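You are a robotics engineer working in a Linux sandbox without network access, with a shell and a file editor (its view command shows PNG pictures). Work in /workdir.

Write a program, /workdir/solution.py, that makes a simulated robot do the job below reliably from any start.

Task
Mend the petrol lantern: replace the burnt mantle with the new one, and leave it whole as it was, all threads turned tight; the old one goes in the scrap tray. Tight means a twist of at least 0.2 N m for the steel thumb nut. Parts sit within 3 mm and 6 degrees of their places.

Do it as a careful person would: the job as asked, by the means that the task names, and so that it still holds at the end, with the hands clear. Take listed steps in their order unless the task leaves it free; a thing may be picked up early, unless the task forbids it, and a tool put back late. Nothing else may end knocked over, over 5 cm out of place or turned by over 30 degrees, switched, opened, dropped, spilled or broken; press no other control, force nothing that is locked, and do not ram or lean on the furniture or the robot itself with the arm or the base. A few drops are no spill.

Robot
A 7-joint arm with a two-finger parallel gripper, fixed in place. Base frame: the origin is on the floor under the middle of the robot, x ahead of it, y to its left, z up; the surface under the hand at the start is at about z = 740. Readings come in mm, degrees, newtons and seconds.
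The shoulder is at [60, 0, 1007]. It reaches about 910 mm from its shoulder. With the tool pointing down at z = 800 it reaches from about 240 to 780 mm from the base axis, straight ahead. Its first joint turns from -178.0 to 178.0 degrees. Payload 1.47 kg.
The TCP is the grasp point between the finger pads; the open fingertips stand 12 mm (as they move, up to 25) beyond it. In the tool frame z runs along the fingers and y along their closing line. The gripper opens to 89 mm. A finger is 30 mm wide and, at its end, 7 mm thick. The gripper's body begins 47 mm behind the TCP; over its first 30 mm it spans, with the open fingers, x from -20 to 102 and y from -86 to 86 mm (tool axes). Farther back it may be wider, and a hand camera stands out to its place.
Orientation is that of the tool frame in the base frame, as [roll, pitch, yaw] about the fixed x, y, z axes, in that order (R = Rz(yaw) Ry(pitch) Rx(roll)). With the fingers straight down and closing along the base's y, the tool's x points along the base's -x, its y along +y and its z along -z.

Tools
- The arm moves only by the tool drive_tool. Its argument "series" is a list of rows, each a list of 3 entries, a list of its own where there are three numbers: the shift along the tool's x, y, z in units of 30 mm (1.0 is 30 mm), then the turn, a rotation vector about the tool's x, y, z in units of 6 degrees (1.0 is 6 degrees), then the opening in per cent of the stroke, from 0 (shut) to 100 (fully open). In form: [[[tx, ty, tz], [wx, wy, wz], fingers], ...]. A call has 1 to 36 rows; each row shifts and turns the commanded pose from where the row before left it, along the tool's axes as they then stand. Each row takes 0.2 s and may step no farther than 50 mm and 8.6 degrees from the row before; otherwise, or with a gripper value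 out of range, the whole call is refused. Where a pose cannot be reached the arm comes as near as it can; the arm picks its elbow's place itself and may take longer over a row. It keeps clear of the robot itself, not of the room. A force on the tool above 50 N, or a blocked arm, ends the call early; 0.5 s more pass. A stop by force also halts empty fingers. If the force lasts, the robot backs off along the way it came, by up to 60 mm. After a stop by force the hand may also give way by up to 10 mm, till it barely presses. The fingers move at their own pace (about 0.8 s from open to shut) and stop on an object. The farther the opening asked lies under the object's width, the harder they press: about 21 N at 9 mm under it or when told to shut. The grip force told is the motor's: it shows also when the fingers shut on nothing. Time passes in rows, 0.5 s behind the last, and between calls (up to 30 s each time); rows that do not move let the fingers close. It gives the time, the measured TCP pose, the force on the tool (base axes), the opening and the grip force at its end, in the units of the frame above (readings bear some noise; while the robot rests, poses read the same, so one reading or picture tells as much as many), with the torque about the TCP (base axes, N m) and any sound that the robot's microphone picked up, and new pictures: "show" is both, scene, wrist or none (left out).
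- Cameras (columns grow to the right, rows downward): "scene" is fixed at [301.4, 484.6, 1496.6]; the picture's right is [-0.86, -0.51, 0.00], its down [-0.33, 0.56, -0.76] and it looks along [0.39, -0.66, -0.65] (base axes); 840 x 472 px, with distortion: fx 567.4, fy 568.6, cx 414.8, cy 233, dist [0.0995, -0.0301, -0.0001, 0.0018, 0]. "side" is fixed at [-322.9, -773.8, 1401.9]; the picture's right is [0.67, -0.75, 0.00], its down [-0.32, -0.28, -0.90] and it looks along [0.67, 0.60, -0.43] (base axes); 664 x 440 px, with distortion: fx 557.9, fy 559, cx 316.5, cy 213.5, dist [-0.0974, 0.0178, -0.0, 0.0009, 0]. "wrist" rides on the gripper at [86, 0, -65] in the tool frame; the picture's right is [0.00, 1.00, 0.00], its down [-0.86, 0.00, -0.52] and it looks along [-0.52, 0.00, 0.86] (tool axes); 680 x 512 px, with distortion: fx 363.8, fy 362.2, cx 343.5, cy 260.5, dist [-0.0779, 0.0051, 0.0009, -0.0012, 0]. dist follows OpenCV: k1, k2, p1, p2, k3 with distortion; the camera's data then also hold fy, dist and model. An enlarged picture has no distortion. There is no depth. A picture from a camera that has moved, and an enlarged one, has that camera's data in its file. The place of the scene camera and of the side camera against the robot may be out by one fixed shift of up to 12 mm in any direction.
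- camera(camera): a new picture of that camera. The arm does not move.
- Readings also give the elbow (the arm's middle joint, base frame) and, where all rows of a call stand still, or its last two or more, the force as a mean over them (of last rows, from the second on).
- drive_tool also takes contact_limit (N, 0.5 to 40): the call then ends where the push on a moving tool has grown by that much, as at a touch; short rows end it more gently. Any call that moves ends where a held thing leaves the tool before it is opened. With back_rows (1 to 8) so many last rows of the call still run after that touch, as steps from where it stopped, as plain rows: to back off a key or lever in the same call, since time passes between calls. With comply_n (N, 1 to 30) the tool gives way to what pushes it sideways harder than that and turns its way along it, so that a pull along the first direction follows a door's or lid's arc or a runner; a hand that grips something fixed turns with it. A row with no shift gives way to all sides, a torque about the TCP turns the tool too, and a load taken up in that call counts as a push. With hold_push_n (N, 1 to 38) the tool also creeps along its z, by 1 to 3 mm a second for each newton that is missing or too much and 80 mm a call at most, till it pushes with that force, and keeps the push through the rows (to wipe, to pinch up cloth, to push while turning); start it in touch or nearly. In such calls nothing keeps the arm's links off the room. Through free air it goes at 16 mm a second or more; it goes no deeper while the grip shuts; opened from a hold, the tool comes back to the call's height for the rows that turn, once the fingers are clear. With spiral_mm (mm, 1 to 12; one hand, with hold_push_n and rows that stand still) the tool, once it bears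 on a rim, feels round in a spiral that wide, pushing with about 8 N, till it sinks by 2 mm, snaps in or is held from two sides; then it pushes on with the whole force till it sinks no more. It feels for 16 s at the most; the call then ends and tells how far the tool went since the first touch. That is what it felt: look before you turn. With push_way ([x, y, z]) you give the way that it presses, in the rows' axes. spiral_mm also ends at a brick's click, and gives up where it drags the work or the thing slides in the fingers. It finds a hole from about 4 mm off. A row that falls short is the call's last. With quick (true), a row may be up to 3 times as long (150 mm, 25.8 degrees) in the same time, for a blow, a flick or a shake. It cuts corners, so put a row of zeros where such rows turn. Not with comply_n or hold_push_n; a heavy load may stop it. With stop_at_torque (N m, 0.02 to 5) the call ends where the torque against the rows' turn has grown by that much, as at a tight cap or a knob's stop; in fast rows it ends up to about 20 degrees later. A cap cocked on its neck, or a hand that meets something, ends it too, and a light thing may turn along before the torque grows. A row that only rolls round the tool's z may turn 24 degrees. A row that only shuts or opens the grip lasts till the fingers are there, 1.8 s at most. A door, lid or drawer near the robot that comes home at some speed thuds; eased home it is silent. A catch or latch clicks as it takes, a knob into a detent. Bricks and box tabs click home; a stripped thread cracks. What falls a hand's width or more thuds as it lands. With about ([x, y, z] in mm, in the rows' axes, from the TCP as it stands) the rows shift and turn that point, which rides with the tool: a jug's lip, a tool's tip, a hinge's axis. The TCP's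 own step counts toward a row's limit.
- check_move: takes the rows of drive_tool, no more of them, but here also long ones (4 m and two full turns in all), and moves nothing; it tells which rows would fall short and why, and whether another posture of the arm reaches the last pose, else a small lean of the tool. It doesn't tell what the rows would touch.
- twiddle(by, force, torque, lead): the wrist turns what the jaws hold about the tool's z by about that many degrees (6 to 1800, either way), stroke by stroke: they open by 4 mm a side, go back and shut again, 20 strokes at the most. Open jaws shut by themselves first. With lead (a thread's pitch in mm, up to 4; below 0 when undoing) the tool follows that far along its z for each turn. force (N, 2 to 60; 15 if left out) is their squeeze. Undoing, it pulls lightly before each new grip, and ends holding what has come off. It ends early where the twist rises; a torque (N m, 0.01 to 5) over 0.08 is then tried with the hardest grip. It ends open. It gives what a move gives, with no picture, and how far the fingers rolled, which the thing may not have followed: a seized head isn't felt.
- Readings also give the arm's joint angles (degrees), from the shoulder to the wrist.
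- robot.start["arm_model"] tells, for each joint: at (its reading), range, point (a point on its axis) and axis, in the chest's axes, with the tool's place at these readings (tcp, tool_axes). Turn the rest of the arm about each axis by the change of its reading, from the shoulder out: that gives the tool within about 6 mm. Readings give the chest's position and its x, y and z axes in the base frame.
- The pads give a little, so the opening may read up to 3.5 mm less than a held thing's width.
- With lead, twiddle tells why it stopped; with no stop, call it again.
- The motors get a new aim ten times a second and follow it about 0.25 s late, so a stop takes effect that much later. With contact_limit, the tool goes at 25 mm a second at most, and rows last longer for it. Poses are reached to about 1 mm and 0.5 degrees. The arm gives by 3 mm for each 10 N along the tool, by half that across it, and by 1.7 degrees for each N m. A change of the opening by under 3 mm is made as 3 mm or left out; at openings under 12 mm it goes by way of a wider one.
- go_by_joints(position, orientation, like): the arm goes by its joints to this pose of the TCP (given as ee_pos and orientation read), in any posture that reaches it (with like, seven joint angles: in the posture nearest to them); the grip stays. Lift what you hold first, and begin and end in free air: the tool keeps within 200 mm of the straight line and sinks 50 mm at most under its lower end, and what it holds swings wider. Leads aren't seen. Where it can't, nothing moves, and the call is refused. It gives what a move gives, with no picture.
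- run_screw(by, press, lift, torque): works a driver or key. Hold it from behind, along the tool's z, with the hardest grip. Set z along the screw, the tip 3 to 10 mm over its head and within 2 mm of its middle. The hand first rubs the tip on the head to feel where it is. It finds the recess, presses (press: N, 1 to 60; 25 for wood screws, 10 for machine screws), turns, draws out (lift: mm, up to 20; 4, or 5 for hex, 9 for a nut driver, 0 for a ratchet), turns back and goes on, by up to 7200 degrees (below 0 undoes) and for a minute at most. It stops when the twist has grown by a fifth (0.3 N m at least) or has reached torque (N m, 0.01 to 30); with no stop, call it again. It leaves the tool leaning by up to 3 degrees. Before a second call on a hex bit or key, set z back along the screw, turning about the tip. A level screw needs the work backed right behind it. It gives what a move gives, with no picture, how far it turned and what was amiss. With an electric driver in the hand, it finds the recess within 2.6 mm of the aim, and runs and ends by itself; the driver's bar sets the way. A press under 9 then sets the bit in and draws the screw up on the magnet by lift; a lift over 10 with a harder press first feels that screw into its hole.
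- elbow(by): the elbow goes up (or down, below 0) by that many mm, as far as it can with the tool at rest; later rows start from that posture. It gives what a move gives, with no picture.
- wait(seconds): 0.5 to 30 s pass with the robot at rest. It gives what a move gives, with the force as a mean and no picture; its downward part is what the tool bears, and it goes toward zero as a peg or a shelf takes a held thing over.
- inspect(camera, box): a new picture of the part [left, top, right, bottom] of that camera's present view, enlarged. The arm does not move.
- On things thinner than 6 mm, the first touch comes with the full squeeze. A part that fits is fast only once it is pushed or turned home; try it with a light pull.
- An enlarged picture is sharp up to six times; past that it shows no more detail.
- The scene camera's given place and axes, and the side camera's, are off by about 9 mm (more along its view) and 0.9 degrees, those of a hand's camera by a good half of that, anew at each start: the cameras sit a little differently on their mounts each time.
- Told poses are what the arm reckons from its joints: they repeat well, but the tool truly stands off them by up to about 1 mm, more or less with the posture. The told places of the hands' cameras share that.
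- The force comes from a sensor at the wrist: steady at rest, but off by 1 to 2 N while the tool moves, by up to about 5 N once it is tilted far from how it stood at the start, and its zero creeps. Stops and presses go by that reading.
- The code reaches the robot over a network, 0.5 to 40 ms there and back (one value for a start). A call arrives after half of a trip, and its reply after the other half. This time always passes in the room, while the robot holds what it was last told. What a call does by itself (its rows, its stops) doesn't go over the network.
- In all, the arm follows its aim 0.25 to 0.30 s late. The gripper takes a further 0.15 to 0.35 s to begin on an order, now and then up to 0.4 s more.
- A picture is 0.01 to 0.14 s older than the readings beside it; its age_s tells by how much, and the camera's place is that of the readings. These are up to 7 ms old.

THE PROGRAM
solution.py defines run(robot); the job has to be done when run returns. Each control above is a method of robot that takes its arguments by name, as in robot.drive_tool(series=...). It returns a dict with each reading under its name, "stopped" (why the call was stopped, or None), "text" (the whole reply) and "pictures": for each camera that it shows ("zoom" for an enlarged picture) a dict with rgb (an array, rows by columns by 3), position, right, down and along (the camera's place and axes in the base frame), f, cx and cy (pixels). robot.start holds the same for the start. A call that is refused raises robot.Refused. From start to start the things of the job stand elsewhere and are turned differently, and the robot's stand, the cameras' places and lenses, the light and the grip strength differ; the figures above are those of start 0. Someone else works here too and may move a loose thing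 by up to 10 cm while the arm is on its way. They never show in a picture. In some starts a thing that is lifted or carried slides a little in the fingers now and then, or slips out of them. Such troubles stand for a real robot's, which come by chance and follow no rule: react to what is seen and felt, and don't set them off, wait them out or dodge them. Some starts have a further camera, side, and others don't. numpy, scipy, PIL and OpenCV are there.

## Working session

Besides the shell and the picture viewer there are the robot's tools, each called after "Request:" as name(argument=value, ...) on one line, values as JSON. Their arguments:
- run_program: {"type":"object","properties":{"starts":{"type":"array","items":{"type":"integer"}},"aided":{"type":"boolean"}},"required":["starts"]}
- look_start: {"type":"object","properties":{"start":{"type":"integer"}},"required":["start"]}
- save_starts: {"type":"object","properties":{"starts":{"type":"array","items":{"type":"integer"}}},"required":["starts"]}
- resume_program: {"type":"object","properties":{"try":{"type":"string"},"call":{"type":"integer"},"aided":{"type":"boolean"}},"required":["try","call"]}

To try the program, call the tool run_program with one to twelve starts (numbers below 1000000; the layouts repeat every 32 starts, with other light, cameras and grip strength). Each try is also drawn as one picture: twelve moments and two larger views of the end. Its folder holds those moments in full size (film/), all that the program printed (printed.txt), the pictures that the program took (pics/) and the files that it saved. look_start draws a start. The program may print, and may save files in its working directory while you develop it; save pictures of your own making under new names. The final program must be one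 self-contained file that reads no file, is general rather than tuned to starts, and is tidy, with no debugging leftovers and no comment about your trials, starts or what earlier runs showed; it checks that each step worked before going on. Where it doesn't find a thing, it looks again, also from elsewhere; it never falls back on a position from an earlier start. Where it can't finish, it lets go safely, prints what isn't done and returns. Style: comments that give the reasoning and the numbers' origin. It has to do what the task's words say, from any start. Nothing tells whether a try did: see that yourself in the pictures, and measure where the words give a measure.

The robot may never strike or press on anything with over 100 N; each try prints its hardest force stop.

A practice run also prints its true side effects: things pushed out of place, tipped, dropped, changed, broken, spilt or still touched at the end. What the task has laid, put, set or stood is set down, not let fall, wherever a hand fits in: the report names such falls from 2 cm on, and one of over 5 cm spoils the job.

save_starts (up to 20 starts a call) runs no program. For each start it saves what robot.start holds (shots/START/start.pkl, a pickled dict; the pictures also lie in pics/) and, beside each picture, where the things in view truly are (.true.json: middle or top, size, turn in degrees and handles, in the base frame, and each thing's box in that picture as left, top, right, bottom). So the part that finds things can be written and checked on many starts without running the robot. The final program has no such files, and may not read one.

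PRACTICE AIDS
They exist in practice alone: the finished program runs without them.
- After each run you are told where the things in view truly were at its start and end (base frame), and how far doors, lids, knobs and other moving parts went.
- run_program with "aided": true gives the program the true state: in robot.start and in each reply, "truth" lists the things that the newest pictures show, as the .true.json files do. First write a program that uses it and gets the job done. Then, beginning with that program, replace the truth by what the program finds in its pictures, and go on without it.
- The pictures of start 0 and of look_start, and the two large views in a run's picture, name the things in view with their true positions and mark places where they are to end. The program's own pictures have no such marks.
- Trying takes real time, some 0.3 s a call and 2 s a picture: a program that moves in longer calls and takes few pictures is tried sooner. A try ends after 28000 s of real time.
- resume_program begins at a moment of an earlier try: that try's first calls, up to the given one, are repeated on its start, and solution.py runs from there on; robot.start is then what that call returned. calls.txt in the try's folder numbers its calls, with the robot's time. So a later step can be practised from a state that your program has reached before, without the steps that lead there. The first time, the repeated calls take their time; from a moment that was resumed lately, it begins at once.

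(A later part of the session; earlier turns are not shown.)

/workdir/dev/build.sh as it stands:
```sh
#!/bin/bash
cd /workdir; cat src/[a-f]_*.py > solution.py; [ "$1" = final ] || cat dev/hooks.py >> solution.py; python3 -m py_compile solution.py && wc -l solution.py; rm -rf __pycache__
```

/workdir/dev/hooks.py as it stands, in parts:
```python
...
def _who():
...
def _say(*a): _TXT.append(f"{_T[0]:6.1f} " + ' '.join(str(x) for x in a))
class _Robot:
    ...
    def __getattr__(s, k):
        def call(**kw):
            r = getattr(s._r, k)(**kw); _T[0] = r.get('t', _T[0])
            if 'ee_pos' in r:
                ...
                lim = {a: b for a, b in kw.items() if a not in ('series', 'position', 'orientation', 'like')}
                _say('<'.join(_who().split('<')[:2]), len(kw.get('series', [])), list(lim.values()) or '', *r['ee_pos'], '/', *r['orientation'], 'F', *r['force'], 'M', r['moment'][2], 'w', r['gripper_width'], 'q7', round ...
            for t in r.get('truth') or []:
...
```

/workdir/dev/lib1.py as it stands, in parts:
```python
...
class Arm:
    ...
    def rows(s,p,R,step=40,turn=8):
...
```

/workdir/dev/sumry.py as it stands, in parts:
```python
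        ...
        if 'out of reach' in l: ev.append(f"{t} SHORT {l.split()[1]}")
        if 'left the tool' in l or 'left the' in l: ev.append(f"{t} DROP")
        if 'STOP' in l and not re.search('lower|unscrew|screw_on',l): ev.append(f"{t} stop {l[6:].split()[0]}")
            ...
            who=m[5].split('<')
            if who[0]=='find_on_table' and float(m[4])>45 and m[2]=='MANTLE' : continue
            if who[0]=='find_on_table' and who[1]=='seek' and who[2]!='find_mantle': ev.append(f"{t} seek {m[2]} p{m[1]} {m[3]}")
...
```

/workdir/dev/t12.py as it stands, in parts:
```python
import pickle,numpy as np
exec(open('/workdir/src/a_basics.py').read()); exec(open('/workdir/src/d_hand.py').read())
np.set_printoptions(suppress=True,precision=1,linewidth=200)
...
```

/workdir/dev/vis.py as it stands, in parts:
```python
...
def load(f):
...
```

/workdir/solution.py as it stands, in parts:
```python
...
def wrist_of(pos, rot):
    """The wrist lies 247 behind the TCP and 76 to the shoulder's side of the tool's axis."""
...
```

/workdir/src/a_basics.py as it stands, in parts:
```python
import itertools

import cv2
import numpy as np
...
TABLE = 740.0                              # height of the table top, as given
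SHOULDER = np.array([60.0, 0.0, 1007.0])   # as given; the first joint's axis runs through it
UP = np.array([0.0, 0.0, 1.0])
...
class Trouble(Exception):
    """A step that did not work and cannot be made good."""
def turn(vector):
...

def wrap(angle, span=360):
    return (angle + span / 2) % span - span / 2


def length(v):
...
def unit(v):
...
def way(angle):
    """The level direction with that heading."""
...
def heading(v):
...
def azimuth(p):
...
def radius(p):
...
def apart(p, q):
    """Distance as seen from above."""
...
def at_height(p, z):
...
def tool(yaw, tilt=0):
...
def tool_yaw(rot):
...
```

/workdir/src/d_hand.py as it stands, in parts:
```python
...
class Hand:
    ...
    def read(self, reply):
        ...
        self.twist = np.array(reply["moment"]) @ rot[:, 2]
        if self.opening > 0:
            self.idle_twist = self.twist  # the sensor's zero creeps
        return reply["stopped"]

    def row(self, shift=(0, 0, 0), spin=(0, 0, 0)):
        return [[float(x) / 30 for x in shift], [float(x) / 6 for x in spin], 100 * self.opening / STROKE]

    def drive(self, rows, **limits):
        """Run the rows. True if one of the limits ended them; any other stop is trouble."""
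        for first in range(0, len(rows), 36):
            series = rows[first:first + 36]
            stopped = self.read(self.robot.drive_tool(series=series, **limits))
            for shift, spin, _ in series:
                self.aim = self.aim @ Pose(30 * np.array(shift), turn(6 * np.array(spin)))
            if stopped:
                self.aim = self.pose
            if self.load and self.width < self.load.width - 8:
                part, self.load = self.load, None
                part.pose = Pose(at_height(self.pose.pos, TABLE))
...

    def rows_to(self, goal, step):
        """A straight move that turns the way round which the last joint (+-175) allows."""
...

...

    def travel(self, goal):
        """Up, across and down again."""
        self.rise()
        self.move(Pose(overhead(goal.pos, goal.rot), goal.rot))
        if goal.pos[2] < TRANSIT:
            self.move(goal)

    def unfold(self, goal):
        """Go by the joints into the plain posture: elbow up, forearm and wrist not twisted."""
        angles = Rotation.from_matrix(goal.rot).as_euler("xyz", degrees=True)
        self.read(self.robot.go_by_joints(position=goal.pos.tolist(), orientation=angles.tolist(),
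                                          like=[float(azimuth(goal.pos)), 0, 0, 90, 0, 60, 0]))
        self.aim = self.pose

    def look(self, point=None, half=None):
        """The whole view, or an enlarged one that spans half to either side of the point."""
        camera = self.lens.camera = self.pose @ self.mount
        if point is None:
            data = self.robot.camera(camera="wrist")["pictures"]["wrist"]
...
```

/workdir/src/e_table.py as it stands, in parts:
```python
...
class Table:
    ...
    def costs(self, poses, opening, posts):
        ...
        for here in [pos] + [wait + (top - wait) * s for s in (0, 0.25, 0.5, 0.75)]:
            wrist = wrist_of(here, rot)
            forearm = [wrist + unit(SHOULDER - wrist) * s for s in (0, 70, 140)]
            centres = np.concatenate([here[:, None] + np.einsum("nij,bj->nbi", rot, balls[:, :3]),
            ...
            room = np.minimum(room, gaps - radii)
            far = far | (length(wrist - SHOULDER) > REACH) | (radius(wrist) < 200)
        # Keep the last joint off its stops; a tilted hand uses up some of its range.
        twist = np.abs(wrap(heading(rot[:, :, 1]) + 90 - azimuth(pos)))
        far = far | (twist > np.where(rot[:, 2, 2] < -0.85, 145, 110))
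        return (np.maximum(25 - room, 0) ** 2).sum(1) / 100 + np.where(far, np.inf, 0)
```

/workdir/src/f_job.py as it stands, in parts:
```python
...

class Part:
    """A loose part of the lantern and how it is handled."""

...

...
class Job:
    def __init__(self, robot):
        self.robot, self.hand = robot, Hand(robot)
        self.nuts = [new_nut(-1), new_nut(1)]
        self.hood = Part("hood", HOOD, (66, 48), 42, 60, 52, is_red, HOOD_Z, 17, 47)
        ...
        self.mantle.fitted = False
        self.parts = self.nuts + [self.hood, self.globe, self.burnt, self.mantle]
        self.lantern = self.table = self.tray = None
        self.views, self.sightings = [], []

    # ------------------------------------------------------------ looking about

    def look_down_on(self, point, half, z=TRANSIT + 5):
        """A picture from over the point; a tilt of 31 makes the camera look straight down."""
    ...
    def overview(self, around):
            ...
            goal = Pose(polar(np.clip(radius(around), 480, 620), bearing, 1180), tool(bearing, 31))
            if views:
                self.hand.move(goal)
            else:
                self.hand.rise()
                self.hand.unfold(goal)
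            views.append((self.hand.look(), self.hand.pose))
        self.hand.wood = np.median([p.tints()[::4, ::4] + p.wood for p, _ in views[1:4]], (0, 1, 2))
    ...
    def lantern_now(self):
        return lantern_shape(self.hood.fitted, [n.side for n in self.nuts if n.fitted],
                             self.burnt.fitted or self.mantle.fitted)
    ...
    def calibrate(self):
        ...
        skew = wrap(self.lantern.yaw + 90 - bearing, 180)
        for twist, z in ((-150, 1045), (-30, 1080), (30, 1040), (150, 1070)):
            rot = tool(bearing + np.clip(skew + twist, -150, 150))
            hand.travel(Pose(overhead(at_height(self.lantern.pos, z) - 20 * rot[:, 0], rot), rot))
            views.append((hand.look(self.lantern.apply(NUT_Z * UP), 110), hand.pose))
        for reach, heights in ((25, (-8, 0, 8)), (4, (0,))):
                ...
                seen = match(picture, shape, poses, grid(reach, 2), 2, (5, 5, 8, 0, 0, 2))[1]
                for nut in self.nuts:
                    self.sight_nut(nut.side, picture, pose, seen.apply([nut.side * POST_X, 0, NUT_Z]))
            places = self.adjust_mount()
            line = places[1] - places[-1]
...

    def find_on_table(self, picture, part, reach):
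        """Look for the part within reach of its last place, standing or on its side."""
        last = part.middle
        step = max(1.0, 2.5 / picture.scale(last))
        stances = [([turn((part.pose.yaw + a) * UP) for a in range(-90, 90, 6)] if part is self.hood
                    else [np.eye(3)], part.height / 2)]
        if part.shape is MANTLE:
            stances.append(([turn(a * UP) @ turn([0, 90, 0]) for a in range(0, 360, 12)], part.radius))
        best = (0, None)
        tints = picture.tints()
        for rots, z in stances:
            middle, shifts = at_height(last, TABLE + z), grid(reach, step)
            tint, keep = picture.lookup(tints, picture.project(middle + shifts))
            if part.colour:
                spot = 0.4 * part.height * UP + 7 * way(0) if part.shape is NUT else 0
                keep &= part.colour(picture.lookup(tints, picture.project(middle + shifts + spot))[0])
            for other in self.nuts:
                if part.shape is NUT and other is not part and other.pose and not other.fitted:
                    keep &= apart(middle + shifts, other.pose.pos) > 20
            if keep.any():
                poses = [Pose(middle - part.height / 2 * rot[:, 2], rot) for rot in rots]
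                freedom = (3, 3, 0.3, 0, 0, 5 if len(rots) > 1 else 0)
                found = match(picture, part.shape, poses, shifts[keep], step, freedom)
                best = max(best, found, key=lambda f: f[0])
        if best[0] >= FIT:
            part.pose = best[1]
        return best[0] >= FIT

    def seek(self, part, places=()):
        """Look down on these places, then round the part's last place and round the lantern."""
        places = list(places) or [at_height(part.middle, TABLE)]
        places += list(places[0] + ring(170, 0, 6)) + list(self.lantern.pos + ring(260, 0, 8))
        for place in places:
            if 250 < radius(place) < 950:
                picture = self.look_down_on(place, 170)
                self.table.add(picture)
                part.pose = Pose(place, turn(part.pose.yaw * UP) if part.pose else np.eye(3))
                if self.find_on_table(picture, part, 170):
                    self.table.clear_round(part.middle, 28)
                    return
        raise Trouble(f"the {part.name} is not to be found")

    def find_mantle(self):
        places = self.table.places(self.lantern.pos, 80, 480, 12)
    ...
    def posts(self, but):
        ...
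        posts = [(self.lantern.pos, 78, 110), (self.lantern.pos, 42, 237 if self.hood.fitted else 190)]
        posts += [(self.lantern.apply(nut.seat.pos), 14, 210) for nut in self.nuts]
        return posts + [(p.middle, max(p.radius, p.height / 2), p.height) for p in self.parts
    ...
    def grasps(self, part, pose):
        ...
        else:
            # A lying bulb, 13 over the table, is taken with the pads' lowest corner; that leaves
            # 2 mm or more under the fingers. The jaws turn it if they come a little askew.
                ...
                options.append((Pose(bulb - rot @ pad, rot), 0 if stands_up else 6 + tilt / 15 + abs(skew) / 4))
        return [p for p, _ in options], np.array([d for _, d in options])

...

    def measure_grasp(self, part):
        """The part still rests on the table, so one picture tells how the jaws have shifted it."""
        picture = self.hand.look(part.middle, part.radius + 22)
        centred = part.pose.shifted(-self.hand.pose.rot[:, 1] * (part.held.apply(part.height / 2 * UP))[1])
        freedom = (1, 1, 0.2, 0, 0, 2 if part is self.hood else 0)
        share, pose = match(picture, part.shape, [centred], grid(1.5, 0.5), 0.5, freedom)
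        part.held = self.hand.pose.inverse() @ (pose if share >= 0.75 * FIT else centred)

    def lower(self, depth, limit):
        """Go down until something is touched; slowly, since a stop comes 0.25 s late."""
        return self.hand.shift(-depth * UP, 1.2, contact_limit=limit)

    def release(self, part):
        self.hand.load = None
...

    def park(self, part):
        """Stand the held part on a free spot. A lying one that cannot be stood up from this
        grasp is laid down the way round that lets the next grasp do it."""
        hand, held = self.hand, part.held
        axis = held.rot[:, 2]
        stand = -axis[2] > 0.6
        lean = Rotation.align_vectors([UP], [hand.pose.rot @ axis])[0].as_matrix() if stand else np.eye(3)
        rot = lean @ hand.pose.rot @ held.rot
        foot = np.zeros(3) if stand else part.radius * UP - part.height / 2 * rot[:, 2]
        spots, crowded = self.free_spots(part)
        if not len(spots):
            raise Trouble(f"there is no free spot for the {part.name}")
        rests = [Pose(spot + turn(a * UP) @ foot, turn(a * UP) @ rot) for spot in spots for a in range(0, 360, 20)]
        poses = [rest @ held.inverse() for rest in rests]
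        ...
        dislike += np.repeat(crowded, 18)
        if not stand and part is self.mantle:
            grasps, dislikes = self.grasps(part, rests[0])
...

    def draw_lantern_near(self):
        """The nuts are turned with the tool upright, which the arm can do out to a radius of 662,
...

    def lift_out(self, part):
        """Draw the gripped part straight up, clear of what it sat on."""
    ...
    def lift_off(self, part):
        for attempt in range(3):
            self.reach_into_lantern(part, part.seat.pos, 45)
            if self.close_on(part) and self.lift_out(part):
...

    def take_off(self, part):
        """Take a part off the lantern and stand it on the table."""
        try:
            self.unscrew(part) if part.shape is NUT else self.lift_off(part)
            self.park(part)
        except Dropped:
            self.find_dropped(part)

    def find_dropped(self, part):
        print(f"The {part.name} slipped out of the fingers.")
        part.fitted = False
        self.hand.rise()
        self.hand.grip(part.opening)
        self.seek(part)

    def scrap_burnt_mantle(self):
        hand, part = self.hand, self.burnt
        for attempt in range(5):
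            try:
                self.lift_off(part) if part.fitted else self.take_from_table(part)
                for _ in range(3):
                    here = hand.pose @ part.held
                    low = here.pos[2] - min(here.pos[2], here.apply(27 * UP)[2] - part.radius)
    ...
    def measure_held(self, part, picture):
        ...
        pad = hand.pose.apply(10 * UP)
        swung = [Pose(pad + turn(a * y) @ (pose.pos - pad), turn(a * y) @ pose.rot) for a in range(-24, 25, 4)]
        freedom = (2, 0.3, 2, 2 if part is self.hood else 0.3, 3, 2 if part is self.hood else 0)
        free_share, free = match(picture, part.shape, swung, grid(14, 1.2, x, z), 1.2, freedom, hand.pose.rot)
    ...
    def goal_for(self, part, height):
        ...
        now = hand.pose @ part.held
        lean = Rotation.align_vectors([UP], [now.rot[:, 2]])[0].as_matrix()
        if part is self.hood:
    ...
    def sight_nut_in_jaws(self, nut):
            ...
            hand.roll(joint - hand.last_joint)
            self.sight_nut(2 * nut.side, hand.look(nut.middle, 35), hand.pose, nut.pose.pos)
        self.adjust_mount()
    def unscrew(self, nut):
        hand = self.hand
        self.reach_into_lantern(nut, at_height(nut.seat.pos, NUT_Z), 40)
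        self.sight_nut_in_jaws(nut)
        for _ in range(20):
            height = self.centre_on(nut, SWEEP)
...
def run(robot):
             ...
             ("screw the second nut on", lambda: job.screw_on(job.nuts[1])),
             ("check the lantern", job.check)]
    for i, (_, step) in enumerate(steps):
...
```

View /workdir/view/a.png

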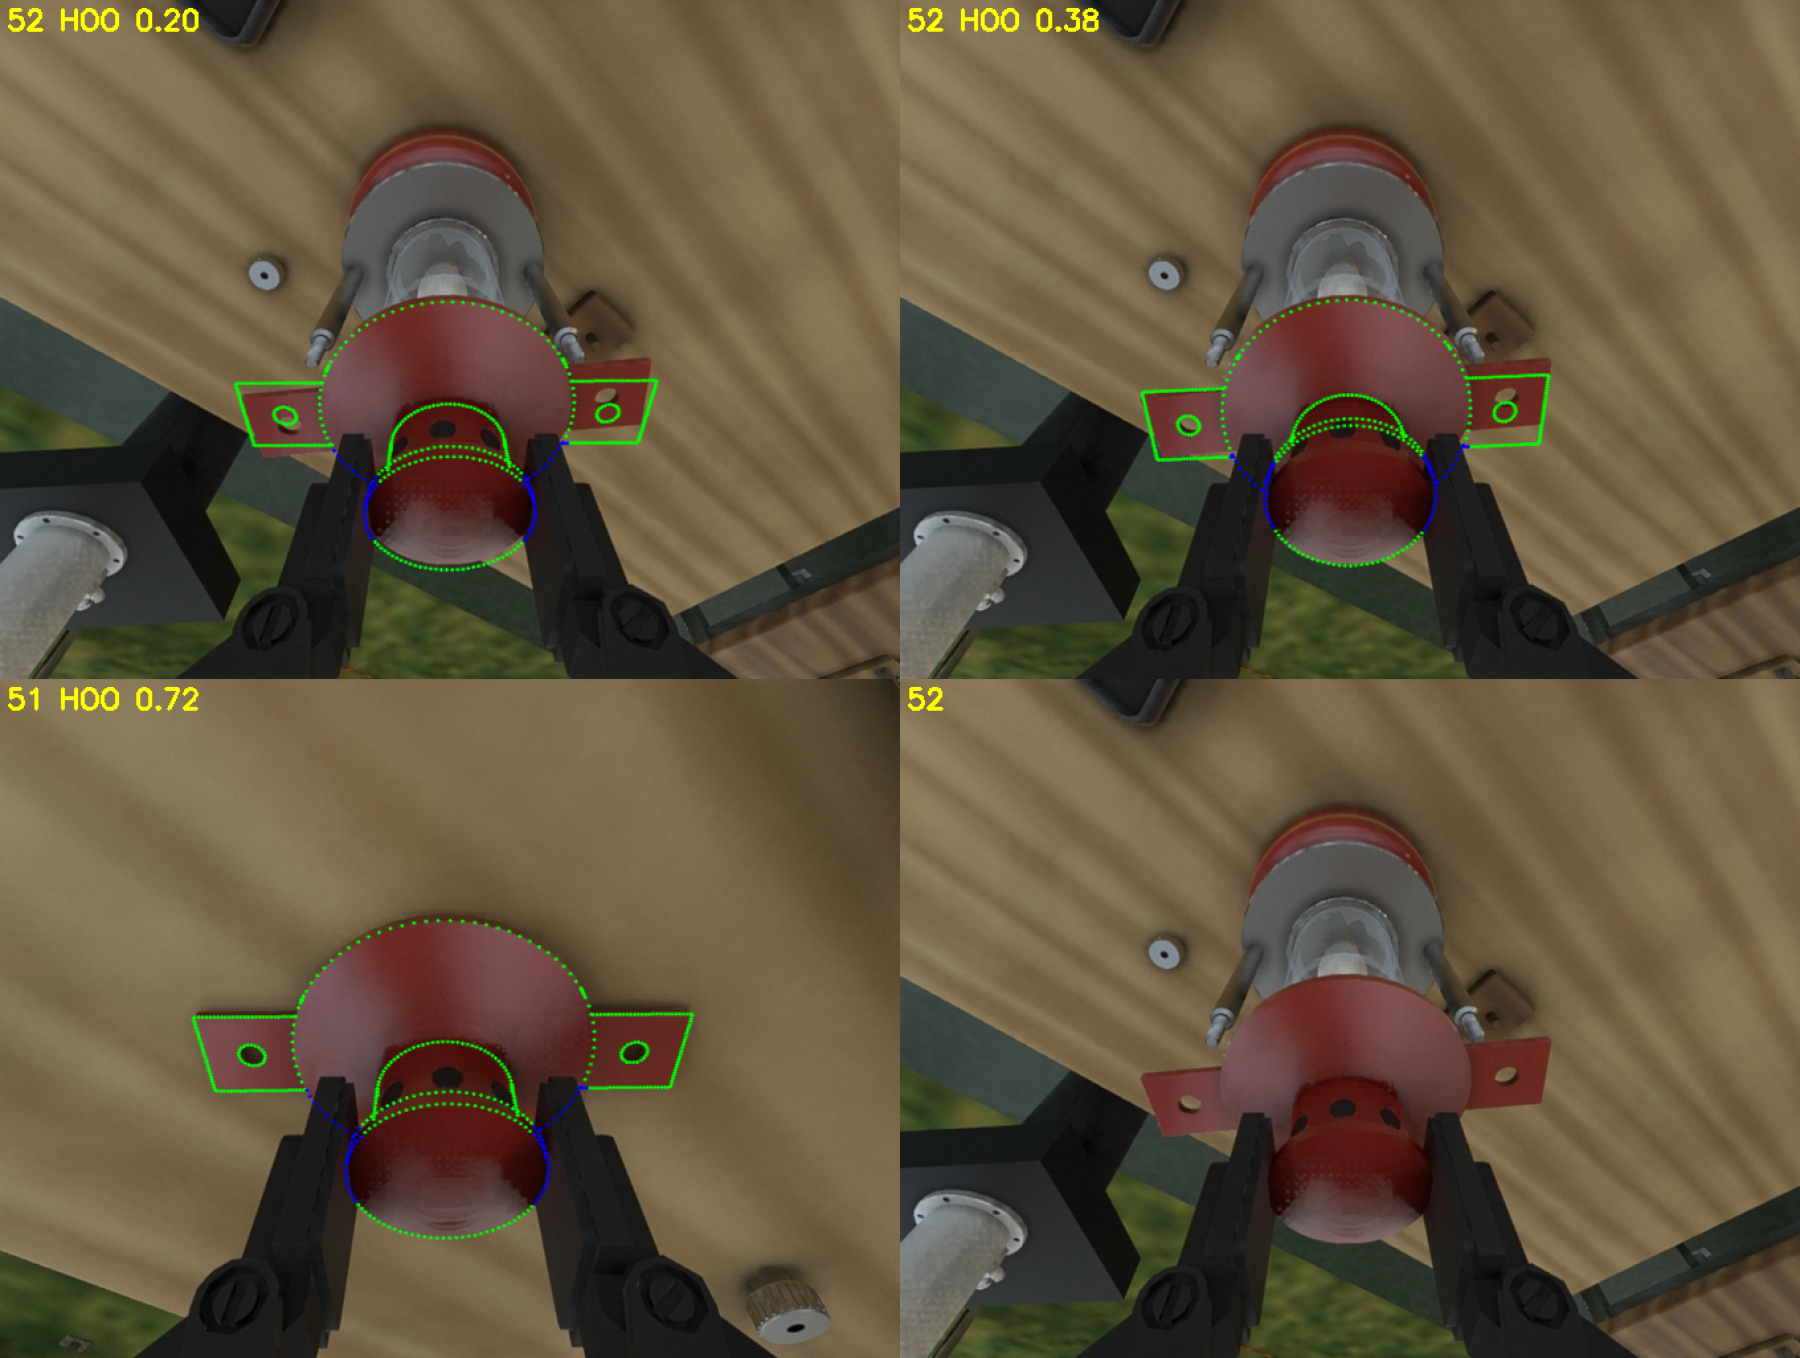

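```bash
cd /workdir; python3 - <<'E'
p='src/d_hand.py'; s=open(p).read()
def rep(a,b):
    global s
    assert s.count(a)==1,(s.count(a),a)
    s=s.replace(a,b)
rep('''        if self.opening > 0:
            self.idle_twist = self.twist  # the sensor's zero creeps
        return reply["stopped"]
''','''        if self.opening > 0:
            self.idle_twist = self.twist  # the sensor's zero creeps

    def follow(self, reply, aim, limited=False):
        """Take in what a move tells. False if it ended early; only a limit may stop the arm."""
        self.read(reply)
        ended = reply["stopped"] or any(key.startswith("out of reach") for key in reply)
        self.aim = self.pose if ended else aim
        if self.load and self.width < self.load.width - 8:
            part, self.load = self.load, None
            part.pose = self.pose @ part.held
            raise Dropped
        if reply["stopped"] and not limited:
            raise Trouble(f"the arm was stopped: {reply['stopped']}")
        return not ended
''')
a=s.index('    def drive(self'); b=s.index('    def rows_to')
s=s[:a]+'''    def drive(self, rows, **limits):
        """Run the rows. True if they ended early."""
        for first in range(0, len(rows), 36):
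            series, aim = rows[first:first + 36], self.aim
            for shift, spin, _ in series:
                aim = aim @ Pose(30 * np.array(shift), turn(6 * np.array(spin)))
            if not self.follow(self.robot.drive_tool(series=series, **limits), aim, bool(limits)):
                return True
        return False

'''+s[b:]
a=s.index('    def travel(self'); b=s.index('    def look(self')
s=s[:a]+'''    def travel(self, goal):
        """Up, across and down again.

        Across it goes by the joints, into the plain posture: over long rows the elbow would
        drift aside until the first joint is at its end.
        """
        self.rise()
        top = Pose(overhead(goal.pos, goal.rot), goal.rot)
        angles = Rotation.from_matrix(top.rot).as_euler("xyz", degrees=True)
        try:
            self.follow(self.robot.go_by_joints(position=top.pos.tolist(), orientation=angles.tolist(),
                                                like=posture(top.pos, top.rot)[1].tolist()), top)
        except self.robot.Refused:
            self.move(top)
        if goal.pos[2] < TRANSIT:
            self.move(goal)

'''+s[b:]
open(p,'w').write(s)

p='src/e_table.py'; s=open(p).read()
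rep('''            wrist = wrist_of(here, rot)
''','''            wrist, joints = posture(here, rot)
''')
rep('''            far = far | (length(wrist - SHOULDER) > REACH) | (radius(wrist) < 200)
        # Keep the last joint off its stops; a tilted hand uses up some of its range.
        twist = np.abs(wrap(heading(rot[:, :, 1]) + 90 - azimuth(pos)))
        far = far | (twist > np.where(rot[:, 2, 2] < -0.85, 145, 110))
''','''            far = far | (length(wrist - SHOULDER) > REACH) | (radius(wrist) < 200)
            # The wrist's joints are to stay 25 and more off their stops.
            far = far | (np.abs(joints[:, 5] - 40) > 110) | (np.abs(joints[:, 6]) > 148)
''')
open(p,'w').write(s)

p='src/f_job.py'; s=open(p).read()
rep('''            if views:
                self.hand.move(goal)
            else:
                self.hand.rise()
                self.hand.unfold(goal)
''','''            self.hand.travel(goal)
''')
rep("z=TRANSIT + 5):","z=TRANSIT):")
rep("((-150, 1045), (-30, 1080), (30, 1040), (150, 1070))","((-150, 1045), (-30, 1080), (30, 1040), (150, 1070))")
rep('''            hand.travel(Pose(overhead(at_height(self.lantern.pos, z) - 20 * rot[:, 0], rot), rot))
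''','''            place = overhead(at_height(self.lantern.pos, z) - 20 * rot[:, 0], rot)
            hand.travel(Pose(at_height(place, z), rot))
''')
open(p,'w').write(s)
E
grep -n "Dropped\|FIT" src/f_job.py | cut -c1-150
```

```text
44:FIT = 0.4  # the share of its edges at which a shape counts as found
113:        if share >= 0.6 * FIT:
115:        return share >= 0.6 * FIT
141:        if share >= FIT:
176:        if share >= 0.75 * FIT:
178:        return share >= 0.75 * FIT
212:        if best[0] >= FIT:
214:        return best[0] >= FIT
343:        part.held = self.hand.pose.inverse() @ (pose if share >= 0.75 * FIT else centred)
475:        except Dropped:
508:            except Dropped:
530:        return share >= 0.75 * FIT
580:            except Dropped:
598:            if share >= FIT:
679:        except (Trouble, Dropped, self.robot.Refused) as why:
```

```bash
cd /workdir; python3 - <<'E'
p='src/f_job.py'; s=open(p).read()
def rep(a,b):
    global s
    assert s.count(a)==1,(s.count(a),a)
    s=s.replace(a,b)
def between(a,b,new):
    global s
    i=s.index(a); j=s.index(b,i); s=s[:i]+new+s[j:]

between('class Part:','FIT = 0.4','''@dataclass(eq=False)
class Part:
    """A loose part of the lantern and how it is handled."""
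    name: str
    shape: Shape
    radius: float
    height: float
    seat: np.ndarray    # its place on the lantern
    entry: float        # the height over the seat at which it can first touch
    hover: float        # the height over the seat for the last look
    width: float        # between the shut jaws
    opening: float      # of the jaws that go round it
    grip_z: float       # the TCP's height over its foot
    waist: float        # where along its axis it is taken when it is not upright
    leans: tuple        # the angles of its axis from upright at which it can rest on the table
    least: float        # the share of its edges that must fit; other things reach about 0.1 less
    colour: object = None
    fitted: bool = True
    rest: np.ndarray = None  # where it sits on the lantern, if not in its seat
    pose: Pose = None        # where it was last seen
    held: Pose = None        # its pose in the tool frame

    @property
    def middle(self):
        return self.pose.apply(self.height / 2 * UP)

    def resting(self, place, rot):
        """Its pose on the table with that orientation and with its middle over the place."""
        r, z = self.shape.bodies[0][1].T
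        middle = np.max(r * length(rot[:2, 2]) - (z - self.height / 2) * rot[2, 2])
        return Pose(at_height(place, TABLE + middle) - self.height / 2 * rot[:, 2], rot)


# The fingertips stand 25 beyond the TCP. The grips put them 10 over a nut's foot, where they
# clear the hood as they circle; 12 under the rim of the hood's cap; and about 25 under the tops
# of globe and mantle. A nut is let go where its thread begins, six turns of 1 mm over its seat.
NUT_TURNS = 6
SWEEP = 145  # a stroke turns the last joint from this angle to its opposite; its stops are at 175
TIGHT = 0.2  # N m, as the task asks


def new_nut(side):
    return Part("nut", NUT, 13, 18, np.array([side * POST_X, 0, NUT_Z + NUT_TURNS]), entry=8, hover=26,
                width=24.5, opening=40, grip_z=35.5, waist=12.7, leans=(0, 52, 90, 180), least=0.55,
                colour=is_grey, rest=np.array([side * POST_X, 0, NUT_Z]))


def new_hood():
    return Part("hood", HOOD, 66, 48, HOOD_Z * UP, entry=17, hover=47,
                width=42, opening=60, grip_z=52, waist=42, leans=(0,), least=0.5, colour=is_red)


def new_globe():
    return Part("globe", GLOBE, 29, 82, PLATE_Z * UP, entry=7, hover=75,
                width=58, opening=78, grip_z=76, waist=55, leans=(0, 90), least=0.38)


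def new_mantle(name, colour, fitted):
    return Part(name, MANTLE, 13, 46, BURNER_Z * UP, entry=22, hover=44,
                width=26, opening=46, grip_z=44, waist=27, leans=(0, 90), least=0.5,
                colour=colour, fitted=fitted)


''')
between('        self.nuts = [new_nut','        self.parts =','''        self.nuts, self.hood, self.globe = [new_nut(-1), new_nut(1)], new_hood(), new_globe()
        self.burnt = new_mantle("burnt mantle", is_dark, fitted=True)
        self.mantle = new_mantle("new mantle", is_white, fitted=False)
''')
rep('''        self.views, self.sightings = [], []
''','''        self.views, self.sightings = [], []
        self.carried, self.spun = np.zeros(3), 0.0  # how far the lantern has been taken from its place
''')
rep("[n.side for n in self.nuts if n.fitted]","[side for side, n in zip((-1, 1), self.nuts) if n.fitted]")
rep('''                for nut in self.nuts:
                    self.sight_nut(nut.side, picture, pose, seen.apply([nut.side * POST_X, 0, NUT_Z]))
''','''                for side, nut in zip((-1, 1), self.nuts):
                    self.sight_nut(side, picture, pose, seen.apply(nut.rest))
''')
between('    def find_on_table','    def find_mantle','''    def find_on_table(self, picture, part, reach):
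        """Look for the part within reach of its last place, in each way in which it can rest."""
        step = max(1.0, 2.5 / picture.scale(part.middle))
        places = at_height(part.middle, TABLE) + grid(reach, step)
        keep = apart(places, self.lantern.pos) > 60
        for other in self.parts:
            if other is not part and other.pose and not other.fitted:
                keep &= apart(places, other.middle) > min(other.radius, 29) + 7
        coloured = part.colour(picture.tints()) if part.colour else np.ones_like(picture.covered)
        near = int(part.radius * picture.scale(part.middle) / 2) * 2 + 1
        coloured = cv2.dilate(coloured.astype(np.uint8), np.ones((near, near), np.uint8))
        needed, found = part.least, None
        for lean in sorted(part.leans, key=lambda lean: abs(lean - part.pose.lean)):
            yaws = range(0, 360, 12) if lean % 180 else range(-90, 90, 6) if part is self.hood else [0]
            poses = [part.resting(np.zeros(3), turn((part.pose.yaw + a) * UP) @ turn([0, lean, 0])) for a in yaws]
            middles = poses[0].apply(part.height / 2 * UP) + places * [1, 1, 0]
            hit, seen = picture.lookup(coloured, picture.project(middles))
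            shifts = (places - places.mean(0))[keep & seen & (hit > 0)]
            if len(shifts) and needed < part.least + 0.3:
                poses = [pose.shifted(at_height(places.mean(0), 0)) for pose in poses]
                freedom = (3, 3, 0.3, 0, 0, 5 if len(poses) > 1 else 0)
                share, pose = match(picture, part.shape, poses, shifts, step, freedom)
                if share >= needed:  # another way of resting has to fit clearly better
                    needed, found = share + 0.08, pose
        part.pose = found or part.pose
        return found is not None

    def find_on_lantern(self, part):
        """Look for the part in its seat or stuck over it, and note where it sits."""
        seat = self.lantern @ Pose(part.seat)
        self.hand.travel(Pose(seat.apply((part.grip_z + 50) * UP), self.tool_at_lantern(part)))
        picture = self.hand.look(seat.apply(part.height / 2 * UP), part.radius + 40)
        poses = [Pose(seat.pos + z * UP, turn(a * UP) @ seat.rot) for z in np.arange(0, part.entry + 4, 3)
                 for a in (range(-12, 13, 3) if part is self.hood else [0])]
        share, pose = match(picture, part.shape, poses, grid(8, 1.2), 1.2, (2, 2, 3, 4, 4, 3 * (part is self.hood)))
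        part.rest = self.lantern.inverse().apply(pose.pos)
        return share >= part.least

    def seek(self, part, places=()):
        """Look down on these places, then round the part's last place and round the lantern."""
        places = list(places) or [at_height(part.middle, TABLE)]
        places += list(places[0] + ring(170, 0, 6)) + list(self.lantern.pos + ring(260, 0, 8))
        for place in places:
            if 250 < radius(place) < 950:
                picture = self.look_down_on(place, 170)
                self.table.add(picture)
                part.pose = Pose(place, turn(part.pose.yaw * UP) if part.pose else np.eye(3))
                if self.find_on_table(picture, part, 170):
                    self.table.clear_round(part.middle, 28)
                    return
        raise Trouble(f"the {part.name} is not to be found")

''')
rep("self.lantern.apply(nut.seat.pos), 14, 210)","self.lantern.apply(nut.seat), 14, 210)")
between('''            # A lying bulb''','''        return [p for p, _ in options]''','''            # Tilted towards its foot, the hand can stand a lying part up by swinging back to -30.
            # One that is upside down gets onto its side that way. The pads' lowest corner takes
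            # it, 2.5 or more over the table. The jaws turn it if they come a little askew.
            waist, axis = pose.apply(part.waist * UP), heading(pose.rot[:, 2])
            yaws = range(0, 360, 15) if pose.lean > 135 else axis + np.array([166, 180, 194, -14, 0, 14])
            for yaw, tilt in itertools.product(yaws, (0, 15, 30, 40, 48, 60)):
                rot, skew = tool(yaw, tilt), abs(wrap(yaw - axis, 180)) * (pose.lean < 135)
                grasp = Pose(waist - rot @ [-10 * np.sin(np.radians(tilt)), 0, 18.5], rot)
                grasp = grasp.shifted(max(TABLE + 2.5 - grasp.apply(np.array([-15, 0, 25]))[2], 0) * UP)
                helps = tilt == 60 if pose.lean > 135 else -rot[:, 2] @ pose.rot[:, 2] > 0.85 and skew < 1
                options.append((grasp, 0 if helps and part is not self.burnt else 6 + tilt / 15 + skew / 4))
''')
between('    def measure_grasp','    def lower(','''    def measure_grasp(self, part):
        """The part still rests on the table, so one picture tells how the jaws have shifted it."""
        hand, pose = self.hand, part.pose
        picture = hand.look(part.middle, part.radius + 22)
        waist = pose.apply(part.waist * UP)
        spin = wrap(tool_yaw(hand.pose.rot) - heading(pose.rot[:, 2]), 180) if 30 < pose.lean < 135 else 0
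        rot = turn(spin * UP) @ pose.rot
        centred = Pose(waist - hand.pose.rot[:, 1] * hand.pose.inverse().apply(waist)[1] - part.waist * rot[:, 2], rot)
        freedom = (1, 1, 0.2, 0, 0, 2 if part is self.hood or spin else 0)
        share, pose = match(picture, part.shape, [centred], grid(2.5, 0.5), 0.5, freedom)
        part.held = hand.pose.inverse() @ (pose if share >= 0.75 * FIT else centred)

''')
between('    def park(','        spots, crowded','''    def park(self, part):
        """Stand the held part on a free spot. One that cannot be stood up from this grasp is
        laid on its side, the way round that lets the next grasp do it."""
        hand, held = self.hand, part.held
        rot = hand.pose.rot @ held.rot
        stand = -held.rot[2, 2] > 0.65
        aside = -hand.pose.rot[:, 2] if rot[2, 2] < -0.7 else rot[:, 2]
        rot = swing_onto(rot[:, 2], UP if stand else unit(aside * [1, 1, 0])) @ rot
''')
rep("rests = [Pose(spot + turn(a * UP) @ foot, turn(a * UP) @ rot) for spot in spots for a in range(0, 360, 20)]",
    "rests = [part.resting(spot, turn(a * UP) @ rot) for spot in spots for a in range(0, 360, 20)]")
rep("if not stand and part is self.mantle:","if not stand:")
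rep("lean = Rotation.align_vectors([UP], [now.rot[:, 2]])[0].as_matrix()","lean = swing_onto(now.rot[:, 2], UP)")
between('    def draw_lantern_near','    def lift_out','''    def carry_lantern(self, shift, spin):
        """Lift the whole lantern by its cap, and set it down shifted and turned that much."""
        hand = self.hand
        tilt = np.clip((max(radius(self.lantern.pos), radius(self.lantern.pos + shift)) - 620) / 4, 1, 35)
        self.reach_into_lantern(self.hood, self.hood.seat - 2 * UP, 45, tilt)
        before = self.lantern
        if self.close_on(self.hood):
            # Its 16 N bend the arm by 8 mm, so it hangs free only after more than that.
            start = hand.pose
            held = start.inverse() @ self.lantern
            hand.shift(13 * UP, 2)
            hand.move(Pose(hand.pose.pos + shift, turn(spin * UP) @ start.rot), 8)
            hand.shift((start.pos[2] - hand.pose.pos[2] - 1) * UP, 2, contact_limit=25)
            self.lantern = Pose(at_height((hand.pose @ held).pos, TABLE), turn(spin * UP) @ self.lantern.rot)
            hand.grip(self.hood.opening)
        hand.shift(45 * UP, 15)
        if not self.sight_lantern(hand.look(self.lantern.apply(160 * UP), 100)):
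            self.seek_lantern()
        self.carried += self.lantern.pos - before.pos
        self.spun += wrap(self.lantern.yaw - before.yaw)

    def draw_lantern_near(self):
        """The nuts are turned with the tool upright, which the arm can do out to a radius of 662,
        and the globe is lifted out to 635. A lantern beyond that is brought in for the time."""
        for attempt in range(4):
            bearing, r = azimuth(self.lantern.pos), radius(self.lantern.pos)
            if r < 640 and max(radius(self.lantern.apply(nut.seat)) for nut in self.nuts) < 666:
                return
            skew = wrap(self.lantern.yaw + 90 - bearing, 180)
            spin = 0 if attempt else -np.clip(skew, -20, 20)
            inward = r - min(633, 660 - POST_X * abs(np.sin(np.radians(skew + spin))))
            self.carry_lantern(-inward * way(bearing), spin)
        raise Trouble("the lantern could not be brought within reach")

    def put_lantern_back(self):
        for attempt in range(2):
            if length(self.carried) > 10 or abs(self.spun) > 8:
                self.carry_lantern(-self.carried, -self.spun)

''')
rep("self.reach_into_lantern(part, part.seat.pos, 45)","self.reach_into_lantern(part, part.seat if part.rest is None else part.rest, 45)")
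between('    def take_off','    def scrap_burnt','''    def take_off(self, part):
        """Take a part off the lantern and stand it on the table."""
        for attempt in range(4):
            try:
                self.unscrew(part) if part.shape is NUT else self.lift_off(part)
                self.park(part)
            except Dropped:
                self.find_dropped(part)
            if not part.fitted:
                return
        raise Trouble(f"the {part.name} keeps falling back onto the lantern")

    def find_dropped(self, part):
        """A part that slips out over its seat may well fall back into it."""
        print(f"The {part.name} slipped out of the fingers.")
        self.hand.rise()
        self.hand.grip(part.opening)
        part.fitted = apart(part.middle, self.lantern.apply(part.seat)) < 30 and self.find_on_lantern(part)
        if not part.fitted:
            self.seek(part)

''')
rep('''        swung = [Pose(pad + turn(a * y) @ (pose.pos - pad), turn(a * y) @ pose.rot) for a in range(-24, 25, 4)]
''','''        turns = [turn(a * y) @ turn(b * z) for a in range(-24, 25, 4)
                 for b in (range(-15, 16, 3) if part is self.hood else [0])]
        swung = [Pose(pad + t @ (pose.pos - pad), t @ pose.rot) for t in turns]
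''')
rep('''            except Dropped:
                self.find_dropped(part)
        raise Trouble(f"the {part.name} does not go into its place")''','''            except Dropped:
                self.find_dropped(part)
                if part.fitted:
                    self.take_off(part)
        raise Trouble(f"the {part.name} does not go into its place")''')
rep('''        self.reach_into_lantern(nut, at_height(nut.seat.pos, NUT_Z), 40)
        self.sight_nut_in_jaws(nut)
''','''        self.reach_into_lantern(nut, nut.rest, 40)
        if nut.rest[2] == NUT_Z:
            self.sight_nut_in_jaws(nut)
''')
rep("self.sight_nut(2 * nut.side,","self.sight_nut(2 + self.nuts.index(nut),")
s=s.replace('.seat.pos','.seat')
rep('''             ("check the lantern", job.check)]''','''             ("put the lantern back in its place", job.put_lantern_back),
             ("check the lantern", job.check)]''')
open(p,'w').write(s)

p='src/a_basics.py'; s=open(p).read()
rep("import itertools\n","import itertools\nfrom dataclasses import dataclass\n")
rep("def wrap(",'''def swing_onto(a, b):
    """The least turn that takes the direction a to b."""
    return Rotation.align_vectors([b], [a])[0].as_matrix()


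def wrap(''')
open(p,'w').write(s)

p='dev/hooks.py'; s=open(p).read()
rep("'q7', round(r['joint angles'][6])","'q', ','.join(str(round(q)) for q in r['joint angles'])")
rep("r = getattr(s._r, k)(**kw); _T[0]","""try: r = getattr(s._r, k)(**kw)
            except s.Refused as e: _say('REFUSED', k, _who(), str(e)[:200]); raise
            _T[0]""")
open(p,'w').write(s)
p='dev/sumry.py'; s=open(p).read()
rep("        if 'left the tool'","        if 'REFUSED' in l: ev.append(f'{t} REFUSED')\n        if 'left the tool'")
rep("if who[0]=='find_on_table' and float(m[4])>45 and m[2]=='MANTLE' : continue","if who[0]=='find_on_table' and i+1<len(L) and f'FIT {m[1]} ' in L[i+1]: continue")
open(p,'w').write(s)
E
grep -n "upright\|\.side" src/*.py | cut -c1-140; dev/build.sh
```

```text
src/e_table.py:6:    """Signed distance from an upright prism, given that from its side and from its top."""
src/f_job.py:18:    waist: float        # where along its axis it is taken when it is not upright
src/f_job.py:19:    leans: tuple        # the angles of its axis from upright at which it can rest on the table
src/f_job.py:280:        """The lantern and the loose parts as upright cylinders: (place, radius, height)."""
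src/f_job.py:482:        """The nuts are turned with the tool upright, which the arm can do out to a radius of 662,
src/f_job.py:592:        """The tool pose that holds the part upright, that high over its seat."""
1537 solution.py
```

```bash
cd /workdir; python3 - <<'E'
p='src/f_job.py'; s=open(p).read()
def between(a,b,new):
    global s
    i=s.index(a); j=s.index(b,i); s=s[:i]+new+s[j:]
between('    def find_on_table','    def find_on_lantern','''    def find_on_table(self, picture, part, reach):
        """Look for the part within reach of its last place, in each way in which it can rest."""
        last, scale = part.middle, picture.scale(part.middle)
        coloured = part.colour(picture.tints()) if part.colour else np.ones_like(picture.covered)
        coloured = cv2.dilate(coloured.astype(np.uint8), np.ones((int(part.radius * scale) | 1,) * 2))
        taken = [(self.lantern.pos, 60)] + [(other.middle, min(other.radius, 29) + 7) for other in self.parts
                                            if other is not part and other.pose and not other.fitted]
        needed, found = part.least, None
        for lean in sorted(part.leans, key=lambda lean: abs(lean - part.pose.lean)):
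            yaws = range(0, 360, 12) if lean % 180 else range(-90, 90, 6) if part is self.hood else [0]
            poses = [part.resting(last, turn((part.pose.yaw + a) * UP) @ turn([0, lean, 0])) for a in yaws]
            step = max(1.0, 2.5 / scale, part.radius / 12 if lean else 0)
            shifts = grid(reach, step)
            middles = poses[0].apply(part.height / 2 * UP) + shifts
            hit, seen = picture.lookup(coloured, picture.project(middles))
            keep = seen & (hit > 0) & np.all([apart(middles, place) > r for place, r in taken], 0)
            if keep.any() and needed < part.least + 0.3:
                freedom = (3, 3, 0.3, 0, 0, 5 if len(poses) > 1 else 0)
                share, pose = match(picture, part.shape, poses, shifts[keep], step, freedom)
                if share >= needed:  # another way of resting has to fit clearly better
                    needed, found = share + 0.08, pose
        part.pose = found or part.pose
        return found is not None

''')
open(p,'w').write(s)
E
dev/build.sh
```

```text
1534 solution.py
```

Request:
run_program(starts=[1,22,24], aided=true)

```text
start 1: the program ran to its end; ended at 817 s after 551 calls; force stops 0; side effects: none; picture: runs/020_start1/film.png
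truly, at the start (base frame, mm): red petrol lantern middle [330.0, -530.0, 843.0], turned 174.0 degrees; new mantle middle [393.0, -720.0, 763.0], turned -128.0 degrees; glass globe middle [330.0, -530.0, 886.0], turned 174.0 degrees; lantern hood middle [330.0, -530.0, 953.0], turned 174.0 degrees; steel thumb nut middle [382.0, -536.0, 941.0], turned 174.0 degrees; steel thumb nut middle [277.0, -525.0, 941.0], turned 174.0 degrees; burnt mantle middle [330.0, -530.0, 882.0], turned 174.0 degrees; lamp scrap top [566.0, -438.0, 744.0], turned -135.0 degrees
truly, at the end (base frame, mm): red petrol lantern middle [330.0, -529.0, 843.0], turned 174.0 degrees; new mantle middle [330.0, -529.0, 882.0], turned -156.0 degrees; glass globe middle [330.0, -531.0, 886.0], turned -143.0 degrees; lantern hood middle [330.0, -530.0, 953.0], turned 173.0 degrees; steel thumb nut middle [383.0, -535.0, 941.0], turned -143.0 degrees; steel thumb nut middle [277.0, -523.0, 941.0], turned -33.0 degrees; burnt mantle middle [558.0, -438.0, 767.0], turned -126.0 degrees; lamp scrap top [566.0, -438.0, 744.0], turned -135.0 degrees; mantle block middle [255.0, -693.0, 756.0], turned -135.0 degrees; scrap tray middle [566.0, -438.0, 754.0], turned -135.0 degrees; lantern leaflet middle [665.0, -636.0, 873.0], turned -138.0 degrees
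A nut is tightened with 0.32 N m.
A nut is tightened with 0.32 N m.
The lantern is mended.

start 22: the program ran to its end; ended at 807 s after 513 calls; force stops 0; side effects: none; picture: runs/020_start22/film.png
truly, at the start (base frame, mm): red petrol lantern middle [239.0, -463.0, 843.0], turned -162.0 degrees; new mantle middle [17.0, -546.0, 753.0], turned -167.0 degrees; glass globe middle [239.0, -463.0, 886.0], turned -162.0 degrees; lantern hood middle [239.0, -463.0, 953.0], turned -162.0 degrees; steel thumb nut middle [289.0, -447.0, 941.0], turned -162.0 degrees; steel thumb nut middle [189.0, -479.0, 941.0], turned -162.0 degrees; burnt mantle middle [239.0, -463.0, 882.0], turned -162.0 degrees; lamp scrap top [460.0, -403.0, 744.0], turned -135.0 degrees; scrap tray middle [460.0, -403.0, 754.0], turned -135.0 degrees
truly, at the end (base frame, mm): red petrol lantern middle [238.0, -463.0, 843.0], turned -162.0 degrees; new mantle middle [239.0, -463.0, 882.0], turned -168.0 degrees; glass globe middle [238.0, -463.0, 886.0], turned -154.0 degrees; lantern hood middle [238.0, -464.0, 953.0], turned -162.0 degrees; steel thumb nut middle [289.0, -447.0, 941.0], turned -68.0 degrees; steel thumb nut middle [188.0, -479.0, 941.0], turned 100.0 degrees; burnt mantle middle [457.0, -408.0, 767.0], turned -72.0 degrees; lamp scrap top [460.0, -403.0, 744.0], turned -135.0 degrees; mantle block middle [81.0, -599.0, 756.0], turned -164.0 degrees; scrap tray middle [460.0, -403.0, 754.0], turned -135.0 degrees
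A nut is tightened with 0.29 N m.
A nut is tightened with 0.31 N m.
The lantern is mended.

start 24: the program ran to its end; ended at 1124 s after 746 calls; force stops 0; side effects: none; picture: runs/020_start24/film.png
truly, at the start (base frame, mm): red petrol lantern middle [393.0, -581.0, 843.0], turned -120.0 degrees; new mantle middle [77.0, -587.0, 753.0], turned -51.0 degrees; glass globe middle [393.0, -581.0, 886.0], turned -120.0 degrees; lantern hood middle [393.0, -581.0, 953.0], turned -120.0 degrees; steel thumb nut middle [419.0, -535.0, 941.0], turned -120.0 degrees; steel thumb nut middle [366.0, -627.0, 941.0], turned -120.0 degrees; burnt mantle middle [393.0, -581.0, 882.0], turned -120.0 degrees; lamp scrap top [495.0, -368.0, 744.0], turned -135.0 degrees; scrap tray middle [495.0, -368.0, 754.0], turned -135.0 degrees
truly, at the end (base frame, mm): red petrol lantern middle [388.0, -576.0, 843.0], turned -120.0 degrees; new mantle middle [388.0, -577.0, 882.0], turned -159.0 degrees; glass globe middle [387.0, -575.0, 886.0], turned 40.0 degrees; lantern hood middle [389.0, -576.0, 953.0], turned -120.0 degrees; steel thumb nut middle [414.0, -530.0, 941.0], turned 153.0 degrees; steel thumb nut middle [362.0, -622.0, 941.0], turned -77.0 degrees; burnt mantle middle [492.0, -366.0, 767.0], turned 11.0 degrees; lamp scrap top [495.0, -368.0, 744.0], turned -135.0 degrees; lantern leaflet middle [566.0, -745.0, 873.0], turned -146.0 degrees; scrap tray middle [495.0, -368.0, 754.0], turned -135.0 degrees; mantle block middle [115.0, -539.0, 756.0], turned -137.0 degrees
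The globe slipped out of the fingers.
A nut is tightened with 0.27 N m.
A nut is tightened with 0.27 N m.
The lantern is mended.
```

```bash
cd /workdir; python3 dev/sumry.py 020 | cut -c1-500; n=$(grep -n "left the" runs/020_start24/trace.txt | head -1 | cut -d: -f1); sed -n "$((n-4)),$((n+16))p" runs/020_start24/trace.txt | cut -c1-230
```

```text
020_start1 665.8 low NUT p67 0.54 find_on_table | ins MANTLE:.80/.75/.76/.80 ins GLOBE:.64/.50 ins HOOD:.73/.72 ins NUT:.88/.88/.83/.84/.52/.85
020_start22 11.0 low LANTERN p6 0.42 find_lantern | ins MANTLE:.73/.78/.74/.75 ins GLOBE:.60/.52 ins HOOD:.78/.80 ins NUT:.89/.89/.87/.88
020_start24 521.2 low GLOBE p51 0.27 find_on_table; 526.1 seek GLOBE p52 0.86; 572.6 DROP; 572.6 stop move<rise; 576.9 seek GLOBE p59 0.69; 594.7 low GLOBE p60 0.19 find_on_table; 691.8 low NUT p71 0.19 find_on_table; 698.3 seek NUT p72 0.53; 698.3 low NUT p72 0.53 find_on_table; 707.0 low NUT p73 0.41 find_on_table; 711.0 low NUT p74 0.40 find_on_table; 717.7 seek NUT p75 0.53; 717.7 low NUT p75 0.53 find_on_table; 725.5 low NUT p76 0.50 find_on_table | ins MANTLE:.16/.81 ins GLOBE:.61/.78 ins 
 569.3 grip<close_on 1  229.8 -428.6 816.2 / -180.0 0.0 -71.8 F 0.2 0.1 -0.4 M -0.01 w 58.0 q -67,12,-1,130,0,38,3   
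 569.3 PIC 58
 569.3 FIT 58 GLOBE 0.64 [ 229.75 -427.99  740.05] yaw 41.6 lean 0.0 measure_grasp<take_from_table<put_on
 571.1 shift<take_from_table 6  230.1 -428.6 866.3 / -180.0 0.0 -71.8 F 0.2 0.2 -1.6 M -0.02 w 58.0 q -66,6,-2,128,0,46,3    | globe (230, -429, 831) y-138 t0
 572.6 move<rise 7  229.7 -428.7 1005.2 / -179.9 0.0 -71.9 F 0.1 -0.2 -0.4 M -0.02 w 6.7 q -65,-3,-3,114,0,69,4 STOP 4: the held thing left the tool; the commande   | globe (209, -514, 778) y-140 t76 | nut (218, -551, 751) y3 t26
 573.8 move<rise 3  230.4 -428.3 1079.8 / -179.9 0.0 -71.8 F 0.3 0.0 -0.8 M -0.02 w 0.0 q -64,-4,-4,102,0,81,4    | globe (186, -518, 769) y-11 t90 | nut (217, -552, 751) y15 t50 | mantle block (115, -539, 756) y-137 t0
 575.6 grip<find_dropped 1  230.3 -428.4 1079.8 / -179.9 0.0 -71.8 F 0.3 0.0 -0.8 M -0.02 w 77.7 q -64,-4,-4,102,0,81,4   
 576.9 travel<look_down_on 0  229.5 -427.9 1080.7 / -179.9 -22.3 -68.3 F 0.2 0.0 -0.2 M -0.03 w 77.7 q -67,-21,-1,127,0,52,0   
 576.9 PIC 59
 576.9 FIT 59 GLOBE 0.28 [ 120.6  -540.16  740.  ] yaw 41.5 lean 0.0 find_on_table<seek<find_dropped
 576.9 FIT 59 GLOBE 0.69 [ 178.8  -557.35  768.92] yaw 78.6 lean 90.0 find_on_table<seek<find_dropped
 576.9 CHOOSE globe 5.7 of it dislike 0.0 [ 191.99 -491.98  785.67] rel -26 tilt 60 take_from_table<put_on
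 590.0 grip<take_from_table 1  229.6 -427.8 1080.2 / -179.9 -22.1 -68.3 F 0.3 0.0 -0.3 M -0.03 w 77.7 q -67,-21,-1,127,0,52,0   
 592.5 travel<take_from_table 0  197.5 -467.1 1080.0 / 179.9 -60.2 -101.4 F 0.5 0.5 0.2 M -0.06 w 77.7 q -66,-24,-1,142,-77,31,94   
 594.7 move<travel 8  197.1 -466.4 828.3 / 179.8 -60.2 -101.3 F 0.5 0.3 0.0 M -0.07 w 77.7 q -64,10,1,145,-127,42,156   
 594.7 PIC 60
 594.7 FIT 60 GLOBE 0.56 [ 177.7  -557.25  769.01] yaw 78.5 lean 90.0 find_on_table<take_from_table<put_on
 594.7 FIT 60 GLOBE 0.19 [ 186.59 -535.92  739.98] yaw 78.6 lean 0.0 find_on_table<take_from_table<put_on
 596.5 move<settle 3  196.0 -468.2 829.3 / 179.9 -60.2 -101.4 F 0.5 0.4 -0.1 M -0.06 w 77.7 q -64,10,1,145,-127,42,156   
 599.2 move<take_from_table 11 [4] 191.0 -491.4 786.0 / 179.5 -59.8 -101.1 F 0.7 0.5 -0.1 M -0.08 w 77.7 q -66,20,0,139,-132,44,162   
 599.2 PIC 61
```

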